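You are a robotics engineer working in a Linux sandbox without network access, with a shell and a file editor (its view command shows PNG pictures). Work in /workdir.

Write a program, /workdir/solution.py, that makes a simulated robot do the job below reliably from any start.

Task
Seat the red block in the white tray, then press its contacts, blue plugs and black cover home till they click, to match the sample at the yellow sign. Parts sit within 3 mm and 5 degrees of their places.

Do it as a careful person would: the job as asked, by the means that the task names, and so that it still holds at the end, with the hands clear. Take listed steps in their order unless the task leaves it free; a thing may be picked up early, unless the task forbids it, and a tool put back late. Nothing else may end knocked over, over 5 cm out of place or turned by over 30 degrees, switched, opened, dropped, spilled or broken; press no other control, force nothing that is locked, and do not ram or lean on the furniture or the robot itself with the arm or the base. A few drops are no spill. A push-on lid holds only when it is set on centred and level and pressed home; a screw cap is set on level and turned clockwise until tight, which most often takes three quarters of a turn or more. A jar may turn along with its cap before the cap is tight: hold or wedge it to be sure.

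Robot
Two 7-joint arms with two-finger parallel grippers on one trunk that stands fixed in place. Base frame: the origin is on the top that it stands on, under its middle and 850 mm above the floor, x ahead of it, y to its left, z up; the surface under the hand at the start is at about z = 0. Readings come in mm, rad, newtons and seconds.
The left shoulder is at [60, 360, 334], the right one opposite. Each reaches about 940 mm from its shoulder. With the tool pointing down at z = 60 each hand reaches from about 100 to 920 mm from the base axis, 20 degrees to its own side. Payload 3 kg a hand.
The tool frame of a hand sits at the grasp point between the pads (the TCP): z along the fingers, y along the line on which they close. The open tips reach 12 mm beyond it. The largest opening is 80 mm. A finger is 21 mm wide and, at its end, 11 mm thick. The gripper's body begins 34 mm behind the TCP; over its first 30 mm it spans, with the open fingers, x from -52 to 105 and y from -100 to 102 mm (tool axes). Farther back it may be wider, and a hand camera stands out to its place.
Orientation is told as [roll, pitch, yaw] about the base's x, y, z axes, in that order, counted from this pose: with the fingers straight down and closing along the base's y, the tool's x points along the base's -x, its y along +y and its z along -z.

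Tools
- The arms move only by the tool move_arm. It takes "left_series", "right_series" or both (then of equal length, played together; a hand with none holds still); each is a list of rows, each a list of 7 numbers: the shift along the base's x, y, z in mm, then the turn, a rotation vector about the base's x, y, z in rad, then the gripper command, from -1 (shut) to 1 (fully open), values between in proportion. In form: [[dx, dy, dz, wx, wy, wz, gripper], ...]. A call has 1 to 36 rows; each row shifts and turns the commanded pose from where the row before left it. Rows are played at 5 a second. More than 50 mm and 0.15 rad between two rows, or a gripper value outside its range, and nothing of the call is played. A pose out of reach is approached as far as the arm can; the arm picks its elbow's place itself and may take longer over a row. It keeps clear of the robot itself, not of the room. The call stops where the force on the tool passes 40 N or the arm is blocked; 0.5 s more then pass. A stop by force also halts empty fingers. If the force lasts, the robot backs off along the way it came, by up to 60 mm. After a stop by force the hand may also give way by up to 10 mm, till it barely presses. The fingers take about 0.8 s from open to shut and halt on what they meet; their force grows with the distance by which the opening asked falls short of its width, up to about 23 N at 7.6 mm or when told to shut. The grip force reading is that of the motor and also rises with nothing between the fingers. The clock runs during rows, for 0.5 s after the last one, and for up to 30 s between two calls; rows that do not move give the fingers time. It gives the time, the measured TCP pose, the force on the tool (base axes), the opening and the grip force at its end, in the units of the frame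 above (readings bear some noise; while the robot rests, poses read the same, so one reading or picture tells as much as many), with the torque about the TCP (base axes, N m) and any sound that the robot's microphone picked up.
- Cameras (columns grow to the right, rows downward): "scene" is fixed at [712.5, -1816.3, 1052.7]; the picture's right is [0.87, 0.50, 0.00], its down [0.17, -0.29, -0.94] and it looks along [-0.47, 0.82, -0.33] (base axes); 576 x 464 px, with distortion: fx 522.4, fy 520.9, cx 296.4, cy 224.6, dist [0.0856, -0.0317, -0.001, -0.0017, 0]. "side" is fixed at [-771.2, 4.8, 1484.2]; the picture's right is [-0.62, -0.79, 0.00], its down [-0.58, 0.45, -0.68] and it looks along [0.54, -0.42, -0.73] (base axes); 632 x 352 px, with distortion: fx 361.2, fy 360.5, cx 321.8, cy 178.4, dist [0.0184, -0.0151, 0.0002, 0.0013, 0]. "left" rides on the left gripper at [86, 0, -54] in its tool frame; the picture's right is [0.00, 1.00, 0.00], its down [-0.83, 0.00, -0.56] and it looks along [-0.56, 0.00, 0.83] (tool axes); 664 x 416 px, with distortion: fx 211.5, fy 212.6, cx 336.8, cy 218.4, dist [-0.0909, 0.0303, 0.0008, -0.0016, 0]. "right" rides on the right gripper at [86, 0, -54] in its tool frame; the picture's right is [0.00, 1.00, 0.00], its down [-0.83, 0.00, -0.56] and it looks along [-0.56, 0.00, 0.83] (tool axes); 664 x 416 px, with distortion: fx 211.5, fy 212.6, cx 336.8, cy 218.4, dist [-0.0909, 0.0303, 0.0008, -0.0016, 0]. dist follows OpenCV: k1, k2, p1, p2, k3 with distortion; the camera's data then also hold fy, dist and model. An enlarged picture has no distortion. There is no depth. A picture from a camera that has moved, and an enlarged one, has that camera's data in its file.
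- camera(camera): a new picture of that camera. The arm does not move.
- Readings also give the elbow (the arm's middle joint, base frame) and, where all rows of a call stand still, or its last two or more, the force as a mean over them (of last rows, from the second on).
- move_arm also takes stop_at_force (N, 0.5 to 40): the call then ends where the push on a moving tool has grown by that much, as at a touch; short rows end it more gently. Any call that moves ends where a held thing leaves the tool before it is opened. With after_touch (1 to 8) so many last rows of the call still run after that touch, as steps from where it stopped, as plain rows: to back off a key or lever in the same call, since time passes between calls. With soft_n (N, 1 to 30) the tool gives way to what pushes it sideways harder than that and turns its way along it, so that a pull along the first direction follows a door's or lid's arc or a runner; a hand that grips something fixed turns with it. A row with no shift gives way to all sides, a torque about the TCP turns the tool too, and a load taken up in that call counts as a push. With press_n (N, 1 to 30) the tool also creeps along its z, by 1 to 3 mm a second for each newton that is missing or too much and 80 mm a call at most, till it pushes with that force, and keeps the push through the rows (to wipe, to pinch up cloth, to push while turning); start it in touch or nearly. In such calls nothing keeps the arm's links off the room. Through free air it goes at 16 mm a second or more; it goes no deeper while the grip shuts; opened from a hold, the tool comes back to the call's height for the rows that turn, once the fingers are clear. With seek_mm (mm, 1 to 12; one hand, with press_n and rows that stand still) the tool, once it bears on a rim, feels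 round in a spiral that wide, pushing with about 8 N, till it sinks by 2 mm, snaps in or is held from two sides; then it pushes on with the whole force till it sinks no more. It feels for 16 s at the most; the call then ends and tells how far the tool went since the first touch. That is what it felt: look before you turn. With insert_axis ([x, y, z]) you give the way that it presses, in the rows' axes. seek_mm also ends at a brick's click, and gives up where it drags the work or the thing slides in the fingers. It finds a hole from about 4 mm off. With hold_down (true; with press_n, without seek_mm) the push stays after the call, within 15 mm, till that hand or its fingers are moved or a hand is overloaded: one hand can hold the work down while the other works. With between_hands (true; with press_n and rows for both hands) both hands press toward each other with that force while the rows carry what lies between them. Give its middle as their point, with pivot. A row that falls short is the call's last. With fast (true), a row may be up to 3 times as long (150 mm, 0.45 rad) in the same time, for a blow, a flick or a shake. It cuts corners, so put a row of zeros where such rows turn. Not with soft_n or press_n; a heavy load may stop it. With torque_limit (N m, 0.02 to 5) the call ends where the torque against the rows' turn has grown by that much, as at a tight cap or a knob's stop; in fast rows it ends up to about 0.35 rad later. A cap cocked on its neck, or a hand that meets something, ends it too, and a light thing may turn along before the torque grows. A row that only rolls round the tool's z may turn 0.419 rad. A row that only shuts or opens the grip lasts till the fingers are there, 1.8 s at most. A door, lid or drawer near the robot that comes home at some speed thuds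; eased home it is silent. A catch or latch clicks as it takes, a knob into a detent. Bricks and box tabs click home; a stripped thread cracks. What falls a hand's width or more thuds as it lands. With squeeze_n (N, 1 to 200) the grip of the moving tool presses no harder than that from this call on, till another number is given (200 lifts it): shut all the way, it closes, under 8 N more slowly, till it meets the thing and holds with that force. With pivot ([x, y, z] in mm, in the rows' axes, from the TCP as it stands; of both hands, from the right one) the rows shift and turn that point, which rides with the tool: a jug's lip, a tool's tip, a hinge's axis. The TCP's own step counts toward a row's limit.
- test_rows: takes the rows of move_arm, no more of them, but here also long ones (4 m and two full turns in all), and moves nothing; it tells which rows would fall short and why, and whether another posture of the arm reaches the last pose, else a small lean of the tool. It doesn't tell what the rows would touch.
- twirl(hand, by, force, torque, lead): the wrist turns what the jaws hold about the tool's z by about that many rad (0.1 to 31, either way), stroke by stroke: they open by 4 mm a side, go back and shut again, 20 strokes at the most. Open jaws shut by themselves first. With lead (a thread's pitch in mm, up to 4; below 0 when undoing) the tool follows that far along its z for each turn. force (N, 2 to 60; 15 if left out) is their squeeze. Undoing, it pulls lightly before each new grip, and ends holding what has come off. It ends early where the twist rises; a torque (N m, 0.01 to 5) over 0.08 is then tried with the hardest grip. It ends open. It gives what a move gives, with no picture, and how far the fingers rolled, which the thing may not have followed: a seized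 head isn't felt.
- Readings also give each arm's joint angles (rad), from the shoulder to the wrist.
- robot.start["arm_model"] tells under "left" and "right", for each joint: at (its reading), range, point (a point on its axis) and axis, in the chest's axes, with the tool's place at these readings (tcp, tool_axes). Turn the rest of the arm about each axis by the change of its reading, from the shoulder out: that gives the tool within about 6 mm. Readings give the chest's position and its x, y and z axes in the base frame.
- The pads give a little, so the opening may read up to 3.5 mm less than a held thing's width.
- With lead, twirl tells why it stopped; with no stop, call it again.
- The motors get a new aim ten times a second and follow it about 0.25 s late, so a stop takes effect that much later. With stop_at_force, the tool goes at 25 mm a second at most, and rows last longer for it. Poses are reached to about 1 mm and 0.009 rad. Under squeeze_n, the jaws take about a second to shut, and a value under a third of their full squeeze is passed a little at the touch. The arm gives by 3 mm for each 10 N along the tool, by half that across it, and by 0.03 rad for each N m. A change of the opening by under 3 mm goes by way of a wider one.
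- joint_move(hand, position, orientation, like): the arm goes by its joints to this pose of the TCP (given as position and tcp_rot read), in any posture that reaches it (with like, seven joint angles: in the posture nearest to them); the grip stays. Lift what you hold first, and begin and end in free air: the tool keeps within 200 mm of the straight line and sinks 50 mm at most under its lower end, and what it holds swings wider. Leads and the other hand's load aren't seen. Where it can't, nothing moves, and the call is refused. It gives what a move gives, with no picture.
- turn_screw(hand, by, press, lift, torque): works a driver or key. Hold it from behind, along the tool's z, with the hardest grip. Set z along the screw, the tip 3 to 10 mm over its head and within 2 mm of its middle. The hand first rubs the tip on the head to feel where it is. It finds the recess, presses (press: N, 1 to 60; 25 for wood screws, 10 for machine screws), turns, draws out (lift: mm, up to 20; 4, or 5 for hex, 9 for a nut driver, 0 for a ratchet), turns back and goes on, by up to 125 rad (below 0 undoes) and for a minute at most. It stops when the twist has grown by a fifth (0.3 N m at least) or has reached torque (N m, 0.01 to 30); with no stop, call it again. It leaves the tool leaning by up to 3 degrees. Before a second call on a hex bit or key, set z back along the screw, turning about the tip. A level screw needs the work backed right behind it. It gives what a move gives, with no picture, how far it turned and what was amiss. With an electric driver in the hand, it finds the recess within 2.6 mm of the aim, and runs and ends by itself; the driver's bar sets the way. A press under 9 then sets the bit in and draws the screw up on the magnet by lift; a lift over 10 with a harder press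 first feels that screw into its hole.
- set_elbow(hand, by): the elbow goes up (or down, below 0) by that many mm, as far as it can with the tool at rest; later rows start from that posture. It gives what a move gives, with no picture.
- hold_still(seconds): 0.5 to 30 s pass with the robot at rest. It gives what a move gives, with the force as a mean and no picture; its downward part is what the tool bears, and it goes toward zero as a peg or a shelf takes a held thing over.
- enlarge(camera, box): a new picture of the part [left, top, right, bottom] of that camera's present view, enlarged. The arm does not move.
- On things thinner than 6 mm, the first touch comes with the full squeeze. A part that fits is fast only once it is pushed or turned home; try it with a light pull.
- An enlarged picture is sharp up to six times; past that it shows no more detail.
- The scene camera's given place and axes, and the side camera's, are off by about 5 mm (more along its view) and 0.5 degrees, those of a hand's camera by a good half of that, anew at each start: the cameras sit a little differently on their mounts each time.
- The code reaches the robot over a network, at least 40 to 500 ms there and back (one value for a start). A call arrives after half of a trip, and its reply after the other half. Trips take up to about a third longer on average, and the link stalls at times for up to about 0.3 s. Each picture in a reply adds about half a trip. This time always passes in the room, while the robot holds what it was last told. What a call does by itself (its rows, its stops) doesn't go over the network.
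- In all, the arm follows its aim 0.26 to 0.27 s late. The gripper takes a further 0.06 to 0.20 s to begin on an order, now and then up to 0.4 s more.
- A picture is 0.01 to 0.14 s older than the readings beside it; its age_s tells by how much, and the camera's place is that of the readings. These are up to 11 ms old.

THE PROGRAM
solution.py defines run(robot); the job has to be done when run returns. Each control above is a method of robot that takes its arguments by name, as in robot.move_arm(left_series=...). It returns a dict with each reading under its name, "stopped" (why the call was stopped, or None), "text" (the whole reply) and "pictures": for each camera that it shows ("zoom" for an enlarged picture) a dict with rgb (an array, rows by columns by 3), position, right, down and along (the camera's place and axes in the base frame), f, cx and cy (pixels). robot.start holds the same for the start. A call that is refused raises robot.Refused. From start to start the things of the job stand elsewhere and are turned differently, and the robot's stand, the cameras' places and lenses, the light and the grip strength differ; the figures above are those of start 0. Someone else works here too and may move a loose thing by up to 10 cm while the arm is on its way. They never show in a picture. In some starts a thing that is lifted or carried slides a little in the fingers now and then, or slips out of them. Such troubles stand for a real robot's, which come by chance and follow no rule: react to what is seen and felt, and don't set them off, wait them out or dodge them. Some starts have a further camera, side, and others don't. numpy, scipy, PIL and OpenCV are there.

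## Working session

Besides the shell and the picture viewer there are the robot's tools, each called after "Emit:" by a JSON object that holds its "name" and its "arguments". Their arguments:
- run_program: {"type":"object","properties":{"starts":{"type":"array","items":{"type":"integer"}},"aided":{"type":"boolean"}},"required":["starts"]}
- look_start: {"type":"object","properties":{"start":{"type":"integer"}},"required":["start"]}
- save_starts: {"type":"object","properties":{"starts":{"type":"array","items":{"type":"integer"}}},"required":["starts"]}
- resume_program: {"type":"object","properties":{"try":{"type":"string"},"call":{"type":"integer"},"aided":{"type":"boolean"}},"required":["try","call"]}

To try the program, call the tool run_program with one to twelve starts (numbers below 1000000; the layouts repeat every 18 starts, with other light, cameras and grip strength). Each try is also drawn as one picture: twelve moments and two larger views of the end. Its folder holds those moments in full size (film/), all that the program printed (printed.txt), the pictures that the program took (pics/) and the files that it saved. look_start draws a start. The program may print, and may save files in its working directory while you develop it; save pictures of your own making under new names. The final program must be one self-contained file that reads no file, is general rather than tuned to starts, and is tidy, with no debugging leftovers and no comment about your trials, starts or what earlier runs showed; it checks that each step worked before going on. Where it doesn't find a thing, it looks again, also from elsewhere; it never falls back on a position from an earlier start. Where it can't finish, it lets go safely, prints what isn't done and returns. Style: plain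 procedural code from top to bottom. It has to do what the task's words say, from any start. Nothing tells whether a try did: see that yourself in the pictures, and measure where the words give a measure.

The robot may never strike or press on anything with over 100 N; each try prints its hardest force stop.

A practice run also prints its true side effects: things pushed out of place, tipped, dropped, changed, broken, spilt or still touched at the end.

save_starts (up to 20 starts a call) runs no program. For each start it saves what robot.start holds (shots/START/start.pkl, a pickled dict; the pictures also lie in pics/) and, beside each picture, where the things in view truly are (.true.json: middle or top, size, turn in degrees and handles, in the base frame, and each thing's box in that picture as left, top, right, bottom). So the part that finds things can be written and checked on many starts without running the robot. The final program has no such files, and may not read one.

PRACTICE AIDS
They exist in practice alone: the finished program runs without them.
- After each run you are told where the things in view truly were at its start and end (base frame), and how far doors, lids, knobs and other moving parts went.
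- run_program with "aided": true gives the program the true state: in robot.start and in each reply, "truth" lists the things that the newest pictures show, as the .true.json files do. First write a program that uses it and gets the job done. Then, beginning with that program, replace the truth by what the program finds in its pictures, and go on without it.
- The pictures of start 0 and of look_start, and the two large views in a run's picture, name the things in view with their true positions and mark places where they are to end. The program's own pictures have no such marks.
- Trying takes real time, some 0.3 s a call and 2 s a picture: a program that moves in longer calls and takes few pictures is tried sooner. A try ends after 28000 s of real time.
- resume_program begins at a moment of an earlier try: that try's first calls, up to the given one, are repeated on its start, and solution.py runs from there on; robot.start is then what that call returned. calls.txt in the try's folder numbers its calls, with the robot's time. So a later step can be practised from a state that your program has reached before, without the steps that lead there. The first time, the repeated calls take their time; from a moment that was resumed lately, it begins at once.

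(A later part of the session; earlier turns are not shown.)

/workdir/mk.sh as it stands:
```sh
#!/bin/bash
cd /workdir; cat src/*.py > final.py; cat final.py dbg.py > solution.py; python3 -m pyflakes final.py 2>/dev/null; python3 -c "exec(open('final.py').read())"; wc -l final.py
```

```bash
cd /workdir && cat src/f_skills.py
```

```text
# ---------------------------------------------------------------- picking up

def tip_depth(pitch):
    """How far below the TCP the lowest corner of the fingers lies."""
    return 12.0 * np.cos(np.radians(pitch)) + 10.5 * abs(np.sin(np.radians(pitch)))


def upright(pose, point, share=1.0):
    """The pose after it has been turned about one of its points towards the vertical."""
    rotation = blend(pose, (pose[0], swing(pose[1][:, 2], EZ) @ pose[1]), share)[1]
    return place(pose, point) - rotation @ point, rotation


def part_grasps(name, pose):
    shares = (0, 0.5, 1) if tilt(pose) > 4 else (0,)
    for share, lift, yaw, x, pitch, opening in itertools.product(
            shares, (0, 4.5), (0, 180), (0, -12, 12, -24, 24, -33, 33, -42, 42), (0, -15, 15, -28, 28), (68, 58)):
        frame = upright(pose, np.array([x, 0, 17.0]), share)
        tool = compose(frame, tool_at((x, 0, FINGERTIPS_AT[name] + lift + tip_depth(pitch)), yaw, pitch))
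        askew = abs(90 - angle_between(tool[1][:, 1], pose[1][:, 2]))
        if askew < 13 and angle_between(tool[1][:, 2], -pose[1][:, 2]) < 30:
            yield abs(x) / 8 + max(pitch / 3, -pitch / 5) + (opening < 60) + 3 * share + lift / 2 + askew / 5, tool, opening


def pin_grasps(kind, pose):
    if tilt(pose) > 45:
        spot = place(pose, [0, 0, 4.0])
        for opening, lift in itertools.product((24, 16, 11), (0, 1.5, 3, 4.5)):
            yield 8 - opening / 3 + 2 * lift, tool_at([*spot[:2], max(13.3, spot[2] + 7 + lift)], heading(pose[1][:, 2])), opening
        return
    frame = pose if tilt(pose) > 3 else upright(pose, np.array([0, 0, 26.0]))
    for yaw, pitch, opening in itertools.product(range(0, 360, 15), range(-36, 37, 12), (22, 14)):
        tool = compose(frame, tool_at((0, 0, FINGERTIPS_AT[kind] + tip_depth(pitch)), yaw, pitch))
        yield abs(pitch) / 8 + 1.5 * (opening < 20), tool, opening


def seating_cost(cell, hand, held):
    """The cost of bringing a thing that is held like this to the handiest of the seats that it is meant for."""
    if held[1][2, 2] > -0.5:
        hand, held = OTHER[hand], inverse(tool_at(34 * EZ, 0))
    least = min(effort(hand, compose(seat, inverse(held))) for seat in cell.seats)
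    return 3 * least ** 4 + 50 * (least > 0.97)


def repeats(cell, hand, tool):
    """How often a grip like this one has been tried before."""
    return sum(other == hand and np.linalg.norm(pose[0] - tool[0]) < 15 and np.abs(pose[1] - tool[1]).max() < 0.3
               for other, pose in cell.grips)


def hover_over(cell, name, pose):
    """Brings the handiest hand just above a thing, and gives that hand and its pose for the grip."""
    options = [(cost + 4 * repeats(cell, hand, tool), hand, tool, opening)
               for cost, tool, opening in (pin_grasps if name in PIN_LENGTH else part_grasps)(name, pose) for hand in SHOULDER]
    for hand, tool, opening in ranked(cell, options, pose, 0.8, lambda hand, tool: seating_cost(cell, hand, compose(inverse(tool), pose))):
        use_hand(cell, hand)
        cell.opening[hand] = opening
        back = -tool[1][:, 2] if name in SIZE else EZ if tilt(pose) > 45 else pose[1][:, 2]
        if travel(cell, hand, at_height(shifted(tool, 29 * back), HOVER_HEIGHT), [tool]):
            cell.grips.append((hand, tool))
            return hand, tool
    raise Trouble("there is no room to take it")


def take(cell, name, pose, pics):
    """Grips a thing that these pictures show, after a last look at it, and gives the hand that holds it."""
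    hand, tool = hover_over(cell, name, pose)
    cell.pins = [pin for pin in cell.pins if pin[1] is not pose]
    cell.parts.pop(name, None)
    model, bodies = model_of(name), thing_boxes(name, pose)
    last = photograph(cell, hand, np.concatenate([corners(body, 8.0) for body in bodies]))
    found = fit(pics + [last], model, pose, (1.5, 1.5, 1, 2, 2, 0.01 if name in PIN_LENGTH else 2), (1.5, 1, 0.7))
    if quality([last], model, fit([last], model, found, (1, 1, 0.01, 0.01, 0.01, 0.01), (1, 0.7))) < 0.25:
        cell.lost = pose[0]
        raise Trouble("it is no longer where it was")
    tool = shifted(tool, (middle(name, found) - middle(name, pose)) * [1, 1, 0])
    move(cell, hand, tool, 8.0, stop_at_force=4.0)
    if tool_pose(cell, hand)[0][2] > tool[0][2] + 3:
        cell.lost = pose[0]
        raise Trouble("the fingers did not get down to it")
    if name in PIN_LENGTH and tilt(found) < 3:
        found = upright(found, np.array([0, 0, 21.0]))
    close_on(cell, hand, name, found, found[0])
    cell.searches = 0
    return hand


def close_on(cell, hand, name, pose, home):
    """Shuts the fingers on a thing and notes how the pads have lined it up between them."""
    position, rotation = compose(inverse(tool_pose(cell, hand)), pose)
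    if name in PIN_LENGTH:
        side = unit(EY - rotation[1, 2] * rotation[:, 2])
        rotation = np.stack([np.cross(side, rotation[:, 2]), side, rotation[:, 2]], axis=1)
        width = 2 * (SHANK_RADIUS if rotation[2, 2] > -0.5 else PIN_RADIUS[name])
    else:
        width = SIZE[name][1]
    opening, measured = cell.opening[hand], set_fingers(cell, hand, 0.0)
    if not width - 3.5 < measured < width + 1.5:
        set_fingers(cell, hand, opening)
        cell.lost = home
        raise Trouble("the fingers did not close on it")
    lined = swing(rotation[:, 1], np.sign(rotation[1, 1]) * EY)
    cell.load[hand] = SimpleNamespace(name=name, pose=(lined @ position * [1, 0, 1], lined @ rotation), width=measured, home=home)


def release(cell, hand, by):
    set_fingers(cell, hand, cell.load.pop(hand).width + by)


def fetch_part(cell, name):
    for _ in range(6):
        if name not in cell.parts:
            search(cell)
            continue
        expected = cell.parts[name]
        pics = inspect(cell, place(expected, [0, 0, SIZE[name][2] + 2]), around(expected, 72, 62, 0, 40))
        spread = (5, 5, 0.5, 0.01, 0.01, 5) if tilt(expected) < 1 and abs(expected[0][2]) < 3 else (5, 5, 3, 4, 4, 5)
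        pose = best_part(pics, name, [expected], spread, ()) if pics else None
        if pose is None:
            cell.lost = cell.parts.pop(name)[0]
        else:
            cell.parts[name] = pose
            note_pins(cell, pics, pose[0], 62, 8, SURE)
            return take(cell, name, pose, pics)
    raise Trouble("it was not found")


def appeal(cell, pin, kind):
    """How worthwhile it is to go and look at this possible pin."""
    return min(pin[2], 0.55) * 0.6 ** visits(pin, cell.in_vain) * (1.0 if pin[0] == kind else 0.3)


def fetch_pin(cell, kind):
    while True:
        choice = [pin for pin in cell.pins if appeal(cell, pin, kind) > (0.22 if cell.searches < 3 else 0.15)]
        if not choice or cell.lost is not None:
            search(cell)
            continue
        spot = middle(*max(choice, key=lambda pin: appeal(cell, pin, kind) * 0.8 ** visits(pin, cell.tried))[:2])
        cell.tried.append(spot)
        pics = inspect(cell, spot, around((spot, np.eye(3)), 42, 42, -spot[2], 46 - spot[2]))
        if pics:
            note_pins(cell, pics, spot, 40, 6, SURE)
            for name, pose, _ in cell.pins:
                if name == kind and np.linalg.norm(middle(kind, pose) - spot) < 25:
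                    return take(cell, kind, pose, pics)
        cell.in_vain.append(spot)


def measure_load(cell, hand):
    """Measures how the block or the cover has slid and turned between the pads, if its top is in good view."""
    load = cell.load[hand]
    model, top = model_of(load.name), SIZE[load.name][2]
    pic = dict(photograph(cell, hand, around(load_pose(cell, hand), 58, 27, top - 12, top)), load=[])
    held, grip, best = compose(pic["tool"], load.pose), inverse(load.pose)[0], 0.5
    for x, z, angle in sorted(itertools.product((0, -4, 4), (0, -3, -6, -9, -12, 3), range(-18, 19, 6)), key=np.linalg.norm):
        pose = compose(held, (grip - turn(0, angle) @ grip + [x, 0, z], turn(0, angle)))
        pose = fit([pic], model, pose, (2, 0.7, 3, 1, 4, 1), (2, 1.5, 1, 0.6, 0.4))
        score = quality([pic], model, pose) * (local(pose, pic["pose"][0])[2] > top + 30)
        if score > best:
            best, load.pose = score, compose(inverse(pic["tool"]), pose)
        if best > 0.65:
            break


def hand_over(cell, giver):
    """The hand that has taken a lying pin by its shank offers its head to the other hand."""
    taker, load, side = OTHER[giver], cell.load[giver], 1 if giver == "right" else -1
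    if taker not in cell.correction:
        use_hand(cell, taker)
    rest(cell, taker)
    if not travel(cell, giver, tool_at(MEETING, 90 * side, -45)):
        raise Trouble("the hands could not meet")
    pin, facing = load_pose(cell, giver), tool_at(MEETING, -90 * side, -45)[1]
    cell.opening[taker] = 22.0

    def grip_pose(back):
        return place(pin, [0, 0, FINGERTIPS_AT[load.name] + 12 + back]), swing(-facing[:, 2], pin[1][:, 2]) @ facing

    if not travel(cell, taker, grip_pose(130), [grip_pose(0)]):
        raise Trouble("the hands could not meet")
    pics = []
    for back, aside in ((70, 50), (45, 0)):
        move(cell, taker, shifted(grip_pose(back), aside * EX))
        pics.append(photograph(cell, taker, around(pin, 25, 25, -5, 50)))
    screens = finger_boxes(tool_pose(cell, giver), load.width)
    pin = fit(pics, model_of(load.name), pin, (3, 3, 3, 6, 6, 0.01), (4, 3, 2, 1, 0.7), screens)
    try:
        if move(cell, taker, grip_pose(0), 8.0, stop_at_force=4.0):
            raise Trouble("the hands touched each other")
        close_on(cell, taker, load.name, pin, load.home)
    except Trouble:
        move(cell, taker, grip_pose(130))
        raise
    release(cell, giver, 12.0)
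    nudge(cell, giver, -90 * tool_pose(cell, giver)[1][:, 2])
    use_hand(cell, taker)
    return taker


# ---------------------------------------------------------------- assembling

def holder(cell):
    return next(iter(cell.load), None)


def aim(cell, hand, target):
    """The tool pose that brings the load to the target pose."""
    return compose(target, inverse(cell.load[hand].pose))


def lower(cell, hand, goal, step, force):
    """Lowers the tool towards the goal till it meets this force, and gives the height that is left."""
    move(cell, hand, shifted(goal, -0.4 * force * EZ * (force > 5)), step, stop_at_force=force)
    return tool_pose(cell, hand)[0][2] - goal[0][2]


def refit_base(cell, pic, name):
    """Measures the tray, or the block in it, once more."""
    screens, model = boxes_of(seated_pins(cell)), model_of(name)
    pose = fit([pic], model, cell.parts[name], (3, 3, 0.1, 0.01, 0.01, 2), (2.5, 1.5, 1, 0.6, 0.5), screens)
    if quality([pic], model, pose, screens) > 0.4:
        note_part(cell, name, pose)
    elif not cell.base_doubted:
        cell.base_doubted = True
        survey(cell)
        raise Trouble("the tray is no longer where it was")
    cell.base_doubted = False


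def aim_for(cell, pose, yaws):
    """Notes the seats that the next load is meant for: this pose, turned by any of these angles."""
    cell.seats = [compose(pose, flat_pose(0, 0, 0, yaw)) for yaw in yaws]


def bring_over(cell, hand, base, height):
    """Carries the block or the cover over its seat, measures both, and gives the pose of the seat."""
    use_hand(cell, hand)
    outline = model_of(base)(cell.parts[base], None)[0]
    options = [(0.0, hand, aim(cell, hand, shifted(seat, 9 * EZ)), 58) for seat in cell.seats]
    for _, tool, _ in ranked(cell, options, cell.parts[base], -1.0):
        looks = [shifted(tool, turn(angle) @ [aside, 0, 60]) for aside in (30, 55, 80, 105) for angle in range(0, 360, 30)]
        looks.sort(key=lambda pose: -min(0.8, in_sight(cell, hand, pose, outline).mean()) + 0.2 * strain(hand, pose) ** 4
                   + np.linalg.norm(pose[0] - tool[0]) / 1000)
        if any(travel(cell, hand, pose, [shifted(tool, 40 * EZ), tool]) for pose in looks[:12]):
            break
    else:
        put_down(cell, hand)
        raise Trouble("its seat is out of reach with this grip")
    yaw = 180 * (compose(tool, cell.load[hand].pose)[1][:, 0] @ cell.parts[base][1][:, 0] < 0)
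    refit_base(cell, photograph(cell, hand, around(cell.parts[base], 76, 48, 24, 24)), base)
    seat = compose(cell.parts[base], flat_pose(0, 0, height, yaw))
    if not travel(cell, hand, aim(cell, hand, shifted(seat, 50 * EZ))):
        raise Trouble("the hand did not get there")
    measure_load(cell, hand)
    return seat


def feel_in(cell, hand, width, force):
    """Feels round for the opening with the load bearing on its rim, and pushes the load in."""
    play(cell, hand, [cell.aimed[hand]] * 2, press_n=force, seek_mm=width, insert_axis=[0.0, 0.0, -1.0])


def height_over(cell, hand, pose):
    return load_pose(cell, hand)[0][2] - pose[0][2]


def seat_block(cell):
    aim_for(cell, shifted(cell.parts["tray"], POCKET_FLOOR * EZ), [0])
    hand = holder(cell) or fetch_part(cell, "block")
    cell.vacated.append(cell.load[hand].home)
    seat = bring_over(cell, hand, "tray", POCKET_FLOOR)
    lower(cell, hand, aim(cell, hand, shifted(seat, 13 * EZ)), 8.0, 5.0)
    if all(lower(cell, hand, aim(cell, hand, seat), 2.0, force) > 3.5 for force in (7.0, 9.0)):
        feel_in(cell, hand, 3.0, 6.0)
    if height_over(cell, hand, seat) > 3.5:
        raise Trouble("it did not go into the pocket")
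    left_at = cell.parts["block"] = load_pose(cell, hand)
    release(cell, hand, 9.0)
    pics = inspect(cell, place(left_at, [0, 0, 26]), around(left_at, 80, 56, 9, 24))
    guesses = [left_at, seat] + [pose for _, pose in part_guesses(pics, "block", seat, 80, 2)] if pics else []
    found = best_part(pics, "block", guesses, (3, 3, 3, 3, 3, 3), ())
    if found is None or np.abs(place(found, HOLES) - place(seat, HOLES))[:, 2].max() > 2.5:
        cell.lost = cell.parts.pop("block")[0]
        raise Trouble("it does not sit flat in the tray")
    cell.joined = True
    note_part(cell, "block", flat_pose(*found[0][:2], seat[0][2], heading(found[1][:, 0])))


def clear_cover(cell):
    """Moves the cover to the place that the block has left, if the seated pins would be in the way of taking it."""
    later = SimpleNamespace(**dict(vars(cell), seated=dict(enumerate(cell.pattern))))
    if not holder(cell):
        if "cover" not in cell.parts:
            search(cell)
        pose = cell.parts.get("cover")
        if pose is None or any(ranked(SimpleNamespace(**dict(vars(later), pins=[])), [
                (cost, hand, tool, opening) for cost, tool, opening in part_grasps("cover", pose) if cost < 5 for hand in SHOULDER], pose)):
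            return
    aim_for(cell, flat_pose(*cell.vacated[0][:2], 0, 0), range(0, 360, 45))
    hand = holder(cell) or fetch_part(cell, "cover")
    cover, options = shape_of(thing_boxes("cover", ORIGIN), 6.0), []
    for x, y, yaw in itertools.product((0, -15, 15), (0, -15, 15), range(0, 360, 15)):
        goal = flat_pose(*cell.vacated[0][:2] + [x, y], 0, yaw)
        room = gap(cover, goal, obstacles(cell))
        if room > 5:
            options.append((np.hypot(x, y) / 10 + max(0, 25 - room) / 4, hand, aim(cell, hand, goal), 68))
    found = any(travel(cell, hand, shifted(tool, 45 * EZ), [tool]) for _, tool, _ in ranked(later, options, None))
    if found:
        cell.parts["cover"] = set_down(cell, hand)
    else:
        put_down(cell, hand)


def line_up_pin(cell, hand, hole):
    """Brings the pin over its hole, measures the block, and gives the tool's pose with the pin seated."""
    use_hand(cell, hand)
    aim_for(cell, hole_pose(cell, hole, -SHANK), range(0, 360, 15))
    options = [(0.0, hand, aim(cell, hand, seat), 13) for seat in cell.seats]
    if not any(travel(cell, hand, shifted(tool, 56 * EZ), [tool]) for _, tool, _ in ranked(cell, options, cell.parts["block"], -1.5)):
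        put_down(cell, hand)
        raise Trouble("its hole is out of reach with this grip")
    refit_base(cell, photograph(cell, hand, around(cell.parts["block"], 56, 29, 24, 24)), "block")
    return aim(cell, hand, (hole_pose(cell, hole, -SHANK)[0], upright(load_pose(cell, hand), np.zeros(3))[1]))


def press(cell, hand, top, opening, force):
    """Presses down with the fingertips at this pose, and gives the height at which they came to rest above it."""
    cell.opening[hand] = opening
    for tool in sorted((compose(top, tool_at(12 * EZ, yaw)) for yaw in (0, 180)), key=lambda pose: strain(hand, pose)):
        if travel(cell, hand, shifted(tool, 25 * EZ), [tool]):
            height = lower(cell, hand, tool, 2.0, force)
            nudge(cell, hand, 35 * EZ)
            return height
    raise Trouble("it is out of reach for pressing")


def seat_pin(cell, hole, kind):
    if hole in cell.seated:
        return press_pin(cell, cell.hand, hole)
    aim_for(cell, hole_pose(cell, hole, -SHANK), range(0, 360, 45))
    hand = holder(cell) or fetch_pin(cell, kind)
    if cell.load[hand].pose[1][2, 2] > -0.5:
        hand = hand_over(cell, hand)
    tool, clicks = line_up_pin(cell, hand, hole), cell.clicks
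    lower(cell, hand, shifted(tool, 22 * EZ), 8.0, 4.0)
    left = lower(cell, hand, shifted(tool, 9 * EZ), 2.0, 7.0) + 9
    if cell.clicks == clicks and left > SHANK - 3:
        feel_in(cell, hand, 5.0, 12.0)
        tool = cell.aimed[hand][0] * [1, 1, 0] + tool[0] * EZ, tool[1]
        left = cell.aimed[hand][0][2] - tool[0][2]
    if cell.clicks == clicks and left < SHANK - 3:
        left = lower(cell, hand, shifted(tool, -2 * EZ), 2.5, 16.0)
    if cell.clicks == clicks and left > 10:
        nudge(cell, hand, 40 * EZ)
        cell.misses += 1
        if cell.misses % 2 == 0:
            put_down(cell, hand)
        raise Trouble("it did not go into its hole")
    release(cell, hand, 6.0)
    cell.seated[hole] = kind
    nudge(cell, hand, 40 * EZ)
    if cell.clicks == clicks:
        press_pin(cell, hand, hole)


def press_pin(cell, hand, hole):
    clicks = cell.clicks
    head = compose(hole_pose(cell, hole, PIN_LENGTH[cell.seated[hole]] - SHANK), flat_pose(0, 0, 0, 0))
    height = press(cell, hand, head, 0.0, 22.0)
    if height < -4:
        del cell.seated[hole]
        cell.lost = head[0]
        raise Trouble("it is not in its hole")
    if cell.clicks == clicks and height > 1.2:
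        raise Trouble("it did not click home")


def seat_cover(cell):
    if not cell.covered:
        aim_for(cell, shifted(cell.parts["tray"], COVER_SEAT * EZ), [0, 180])
        hand = holder(cell) or fetch_part(cell, "cover")
        seat = bring_over(cell, hand, "block", COVER_SEAT - POCKET_FLOOR)
        lower(cell, hand, aim(cell, hand, shifted(seat, 40 * EZ)), 8.0, 5.0)
        if all(lower(cell, hand, aim(cell, hand, shifted(seat, 10 * EZ)), 2.5, force) > 7 for force in (4.0, 9.0)):
            nudge(cell, hand, 30 * EZ)
            raise Trouble("it did not go over the pins")
        release(cell, hand, 9.0)
        cell.parts["cover"], cell.covered = seat, True
        nudge(cell, hand, 35 * EZ)
    seat, clicks = cell.parts["cover"], cell.clicks
    for x in (0, -30, 30):
        height = press(cell, cell.hand, compose(seat, flat_pose(x, 0, SIZE["cover"][2], 0)), 38.0, 30.0)
        if cell.clicks > clicks and height < 1.5:
            break
    pics = inspect(cell, place(seat, [0, 0, 22]), around(seat, 76, 48, -4, 37))
    found = best_part(pics, "cover", [seat], (3, 3, 3, 3, 3, 3), boxes_of(seated_pins(cell))) if pics else None
    if found is None or np.abs(place(found, HOLES) - place(seat, HOLES)).max() > 2.0:
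        raise Trouble("it does not sit flat on the block")


def set_down(cell, hand):
    """Lowers the load till it touches, lets it go and gives its pose."""
    nudge(cell, hand, -(load_pose(cell, hand)[0][2] + 2) * EZ, 3.0, stop_at_force=3.5)
    pose = load_pose(cell, hand)
    release(cell, hand, 12.0)
    return pose


def put_down(cell, hand):
    """Sets the load down where it was taken from, or else where the hand is."""
    load, pose = cell.load[hand], load_pose(cell, hand)
    if load.pose[1][2, 2] > -0.5:
        goal = tool_at([*load.home[:2], HOVER_HEIGHT], heading(load.home - SHOULDER[hand]) + EASY_YAW[hand])
    else:
        goal = aim(cell, hand, (load.home + 15 * EZ, upright(pose, np.zeros(3))[1]))
    travel(cell, hand, goal)
    cell.lost = set_down(cell, hand)[0]


# ---------------------------------------------------------------- the job

def attempt(cell, what, step, *arguments):
    """Runs a step and tells whether it worked."""
    try:
        step(cell, *arguments)
        return True
    except (Trouble, cell.robot.Refused) as trouble:
        print(f"{what}: {trouble}")
        return False


def persist(cell, what, step, *arguments):
    """Tries a step till it works, a few times at the most, and tells whether it did. The hands end empty."""
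    done = any(attempt(cell, what, step, *arguments) for _ in range(6))
    for hand in list(cell.load):
        attempt(cell, "letting go", put_down, hand)
    return done


def make_room(cell):
    persist(cell, "moving the cover aside", clear_cover)


def run(robot):
    cell = SimpleNamespace(
        robot=robot, now={}, aimed={}, opening={hand: 80.0 for hand in SHOULDER}, hand="right", load={}, clicks=0,
        mount={}, photos={hand: 0 for hand in SHOULDER}, correction={}, area=None, outskirts=[], surveys=0, lost=None,
        searches=0, tried=[], in_vain=[], grips=[], misses=0, parts={}, pins=[], pattern=[], seated={}, seats=[], vacated=[],
        base_doubted=False, joined=False, covered=False)
    note(cell, robot.start)
    for hand in SHOULDER:
        cell.aimed[hand] = tool_pose(cell, hand)
        note_mount(cell, hand, robot.start["pictures"][hand])
    undone = ["the whole job"]
    if all(persist(cell, "looking", step) for step in (get_bearings, survey, read_sample)):
        pins = [(f"{kind} pin {hole + 1}", seat_pin, hole, kind) for hole, kind in enumerate(cell.pattern)]
        stages = [[("block", seat_block)], [("room for the cover", make_room)], [pin for pin in pins if pin[3] != "blue"],
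                  [pin for pin in pins if pin[3] == "blue"], [("cover", seat_cover)]]
        for stage in stages:
            for _ in range(2):
                stage[:] = [step for step in stage if not persist(cell, *step)]
            if stage:
                break
        undone = [step[0] for stage in stages for step in stage]
    for hand in SHOULDER:
        persist(cell, "clearing the hands", rest, hand)
    print("Not done: " + ", ".join(undone) if undone else "Done.")
```

```bash
cd /workdir && cat dbg.py rep.py ctx.py dev.py sub.py; ./mk.sh
```

```text
# ======== development wrappers (not part of the final program)
import pickle, time, traceback
np.set_printoptions(precision=1, suppress=True, linewidth=200)
LOGF = open('trace.txt', 'w'); PICS = []; CELL = []; T0 = time.time()
def fmt(v):
    if isinstance(v, tuple) and len(v) == 2 and isinstance(v[1], np.ndarray) and v[1].shape == (3, 3):
        e = Rotation.from_matrix(v[1] if v[1][2, 2] > 0 else v[1] @ TOOL_DOWN).as_euler('ZYX', degrees=True)
        return '<%s|%s>' % (' '.join('%.1f' % x for x in v[0]), ' '.join('%.1f' % x for x in e))
    if isinstance(v, SimpleNamespace): return '.'
    if isinstance(v, dict): return 'pic%d' % v['id'] if 'id' in v else '{..}'
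    if isinstance(v, (list, tuple)): return '[' + ','.join(fmt(x) for x in v[:14]) + ']'
    if isinstance(v, np.ndarray): return str(v) if v.size < 7 else 'arr'
    if isinstance(v, float): return '%.2f' % v
    return str(v)
def log(*a):
    c = CELL[0].now.get('clock', 0) if CELL else 0
    LOGF.write('%6.1f ' % c + ' '.join(x if isinstance(x, str) else fmt(x) for x in a) + '\n'); LOGF.flush()
def wrap_fn(name, before=None, after=None):
    f = globals()[name]
    def g(*a, **k):
        if before: before(*a, **k)
        r = f(*a, **k)
        if after: after(r, *a, **k)
        return r
    globals()[name] = g
_print = print
def print(*a):
    _print('%.0f' % CELL[0].now.get('clock', 0), *a); log('PRINT', *[str(x) for x in a])
LAST = {}
def _note(c, r):
    CELL or CELL.append(c); LAST['text'] = r['text']
wrap_fn('note', _note)
def _play(r, c, h, poses, **o):
    t = tool_pose(c, h); extra = [l[:70] for l in LAST['text'].split('\n') if not l.startswith(('left', 'right', 'chest', 'clock', 'truth'))]
    log('  play', h[0], len(poses), str(o.get('stop_at_force', '')), t, 'err', t[0] - poses[-1][0], 'F', np.array(c.now[h + '_contact_force']), 'w', c.now[h + '_width'], 'e%.0f' % _elb(c, h), np.array(c.now[h + '_elbow']).round(), str(extra or ''))
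wrap_fn('play', None, _play)
def _photo(p, c, h, pts):
    p['id'] = len(PICS); PICS.append({k: (cv2.imencode('.png', v.astype(np.uint8))[1] if k == 'rgb' else v) for k, v in p.items() if k != 'edges'}); PICS[-1]['sharp'] = p['f'] / np.linalg.norm(np.mean(pts, axis=0) - p['given'][0])
    PICS[-1]['state'] = dict(pins=list(c.pins), parts=dict(c.parts), seated=dict(c.seated), load={k: dict(vars(v)) for k, v in c.load.items()}, hand=h, truth=c.now.get('truth'))
    log('  photo', p['id'], h[0], 'settle', p['tool'][0] - tool_pose(c, h)[0])
wrap_fn('photograph', None, _photo)
wrap_fn('way_to', None, lambda r, c, h, g, then=(): r is None and log('  noway', h[0], g, 'strain', float(max(strain(h, p) for p in (g, *then))), LAST.pop('test', '')[:400].replace('\n', ' ')))
wrap_fn('find_part', None, lambda r, pics, n, *a, **k: log(' find_part', pics, n, r, r and float(quality(pics, model_of(n), r))))
wrap_fn('find_pins', None, lambda r, pics, *a: log(' find_pins', pics, ' '.join('%s%s:%.2f' % (k[0], fmt(np.r_[middle(k, p), tilt(p)]), q) for k, p, q in r)))
FP = []
wrap_fn('find_pins', lambda pics, c, h, parts, s, n, g: FP.append((CELL[0].now["clock"], [p["id"] for p in pics], c, h, dict(parts), n, list(g))))
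wrap_fn('calibrate', None, lambda r, c, h: log('calib', h, c.correction[h], c.parts['tray']))
wrap_fn('hover_over', None, lambda r, c, n, p: log(' grasp', n, p, r, c.opening[r[0]]))
wrap_fn('read_sample', None, lambda r, c: log('pattern', c.pattern))
wrap_fn('close_on', None, lambda r, c, h, *a: log(' closed', c.load[h].pose, c.load[h].width))
wrap_fn('measure_load', None, lambda r, c, h: log(' held', c.load[h].pose))
wrap_fn('feel_in', None, lambda r, c, h, *a: log(' feel', str([l[:200] for l in LAST['text'].split('\n') if not l.startswith(('left', 'right', 'chest', 'clock', 'truth'))])))
def _elb(c, h):
    side = unit(np.cross(EZ, tool_pose(c, h)[0] - SHOULDER[h])); return float((c.now[h + '_elbow'] - SHOULDER[h]) @ side)
_re = raise_elbow
def raise_elbow(c, h, allowed):
    e0, t0 = _elb(c, h), c.now['clock']; _re(c, h, allowed)
    if c.now['clock'] != t0: log(' elbow', e0, '->', _elb(c, h), np.array(c.now[h + '_elbow']), str(c.now['stopped']))
wrap_fn('refit_base', None, lambda r, c, p, n: log(' base', p, c.parts[n], float(quality([p], model_of(n), c.parts[n], boxes_of(seated_pins(c))))))
wrap_fn('best_part', None, lambda r, pics, n, g, sp, sc: len(g) == 1 and log(' best_part', pics, n, r, r and float(quality(pics, model_of(n), r, sc))))
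wrap_fn('find_propped_part', None, lambda r, pics, n, *a: log(' propped', pics, n, r, r and float(quality(pics, model_of(n), r))))
wrap_fn('unwind', lambda c, h: abs(c.now[h + '_joint angles'][2]) > 1.2 and log(' unwind', h, str(c.now[h + '_joint angles'])), lambda r, c, h: 'joint' in LAST.get('op', '') and log(' unwound', LAST.pop('op'), str(c.now[h + '_joint angles']), str(c.now['stopped'])))
wrap_fn('lower', None, lambda r, *a: log(' lower', float(r)))
for _n in ('seat_block', 'seat_pin', 'seat_cover', 'survey', 'search_patch', 'hand_over', 'put_down', 'press_pin', 'clear_cover'):
    wrap_fn(_n, lambda c, *a, _n=_n, **k: log('==', _n, *a, 'real %.0f cpu %.0f' % (time.time() - T0, time.process_time())))
_run = run
class Spy:
    def __init__(self, r): self.r = r
    def __getattr__(self, k): return getattr(self.r, k)
    def joint_move(self, **k):
        LAST['op'] = 'joint'; return self.r.joint_move(**k)
    def test_rows(self, **k):
        r = self.r.test_rows(**k); LAST['test'] = 'n%d ' % len(list(k.values())[0]) + r['text']; return r
def run(robot):
    try: _run(Spy(robot))
    finally:
        pickle.dump(PICS, open('pics.pkl', 'wb')); pickle.dump(FP, open('fp.pkl', 'wb')); _print('real %.0f cpu %.0f pics %d clicks %d' % (time.time() - T0, time.process_time(), len(PICS), CELL[0].clicks))
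import sys,glob,re
for d in sorted(glob.glob(f'/workdir/runs/{sys.argv[1]}_*'),key=lambda d:int(d.split('start')[1])):
    print(d.split('/')[-1],' | '.join(l.strip()[:110] for l in open(d+'/printed.txt').read().strip().split('\n')[-14:]))
import sys,glob
d=glob.glob(f'/workdir/runs/{sys.argv[1]}')[0]; t0,t1=float(sys.argv[2]),float(sys.argv[3]); w=int(sys.argv[4]) if len(sys.argv)>4 else 230
for l in open(d+'/trace.txt'):
    if t0<=float(l[:7].split()[0])<=t1 and ' photo ' not in l: print(l.rstrip()[:w].replace('  ',' '))
import numpy as np,cv2,pickle,time,glob,sys
src=''.join(open(f).read() for f in sorted(glob.glob('/workdir/src/*.py')))
exec(compile(src,'src','exec'))
from util import montage
np.set_printoptions(precision=2,suppress=True,linewidth=200)
def pics_of(run):
    d=glob.glob(f'/workdir/runs/{run}*')[0]; return [dict(p,rgb=cv2.imdecode(p['rgb'],1)) if p['rgb'].ndim<3 else p for p in pickle.load(open(d+'/pics.pkl','rb'))]
def ready(p):
    rgb=p['rgb'].astype(np.float32); return dict(p,rgb=rgb,edges=edge_field(rgb,max(1.1,0.6*p['sharp'])))
def draw(pic,edges,k=1,im=None,col=(0,255,0)):
    if im is None: im=cv2.resize(pic['rgb'].astype(np.uint8)[...,::-1],None,fx=k,fy=k,interpolation=cv2.INTER_CUBIC)
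    P,T,w=edges; ok=(w>0)&in_view(dict(pic,load=[]),P)
    for u in project(pic,P[ok]): cv2.circle(im,tuple(((u+0.5)*k-0.5).round().astype(int)),1 if k>1 else 0,col,-1)
    return im
def show(ims,cols=2,scale=1.0):
    import os
    if os.path.exists('/tmp/m.png'): os.remove('/tmp/m.png')
    montage([np.ascontiguousarray(i['rgb'][...,::-1]).astype(np.uint8) if isinstance(i,dict) else i for i in ims],'/tmp/m.png',cols,scale)
if __name__=='__main__':
    P=pics_of(sys.argv[1]); show([P[int(i)] for i in sys.argv[2:]])
def sub(f,a,b,n=1):
    p='/workdir/src/'+[x for x in __import__('os').listdir('/workdir/src') if x.startswith(f)][0]
    s=open(p).read()
    assert s.count(a)>=1, ('missing',a[:60])
    assert s.count(a)==n, ('count',s.count(a),a[:60])
    open(p,'w').write(s.replace(a,b))
1582 final.py
```

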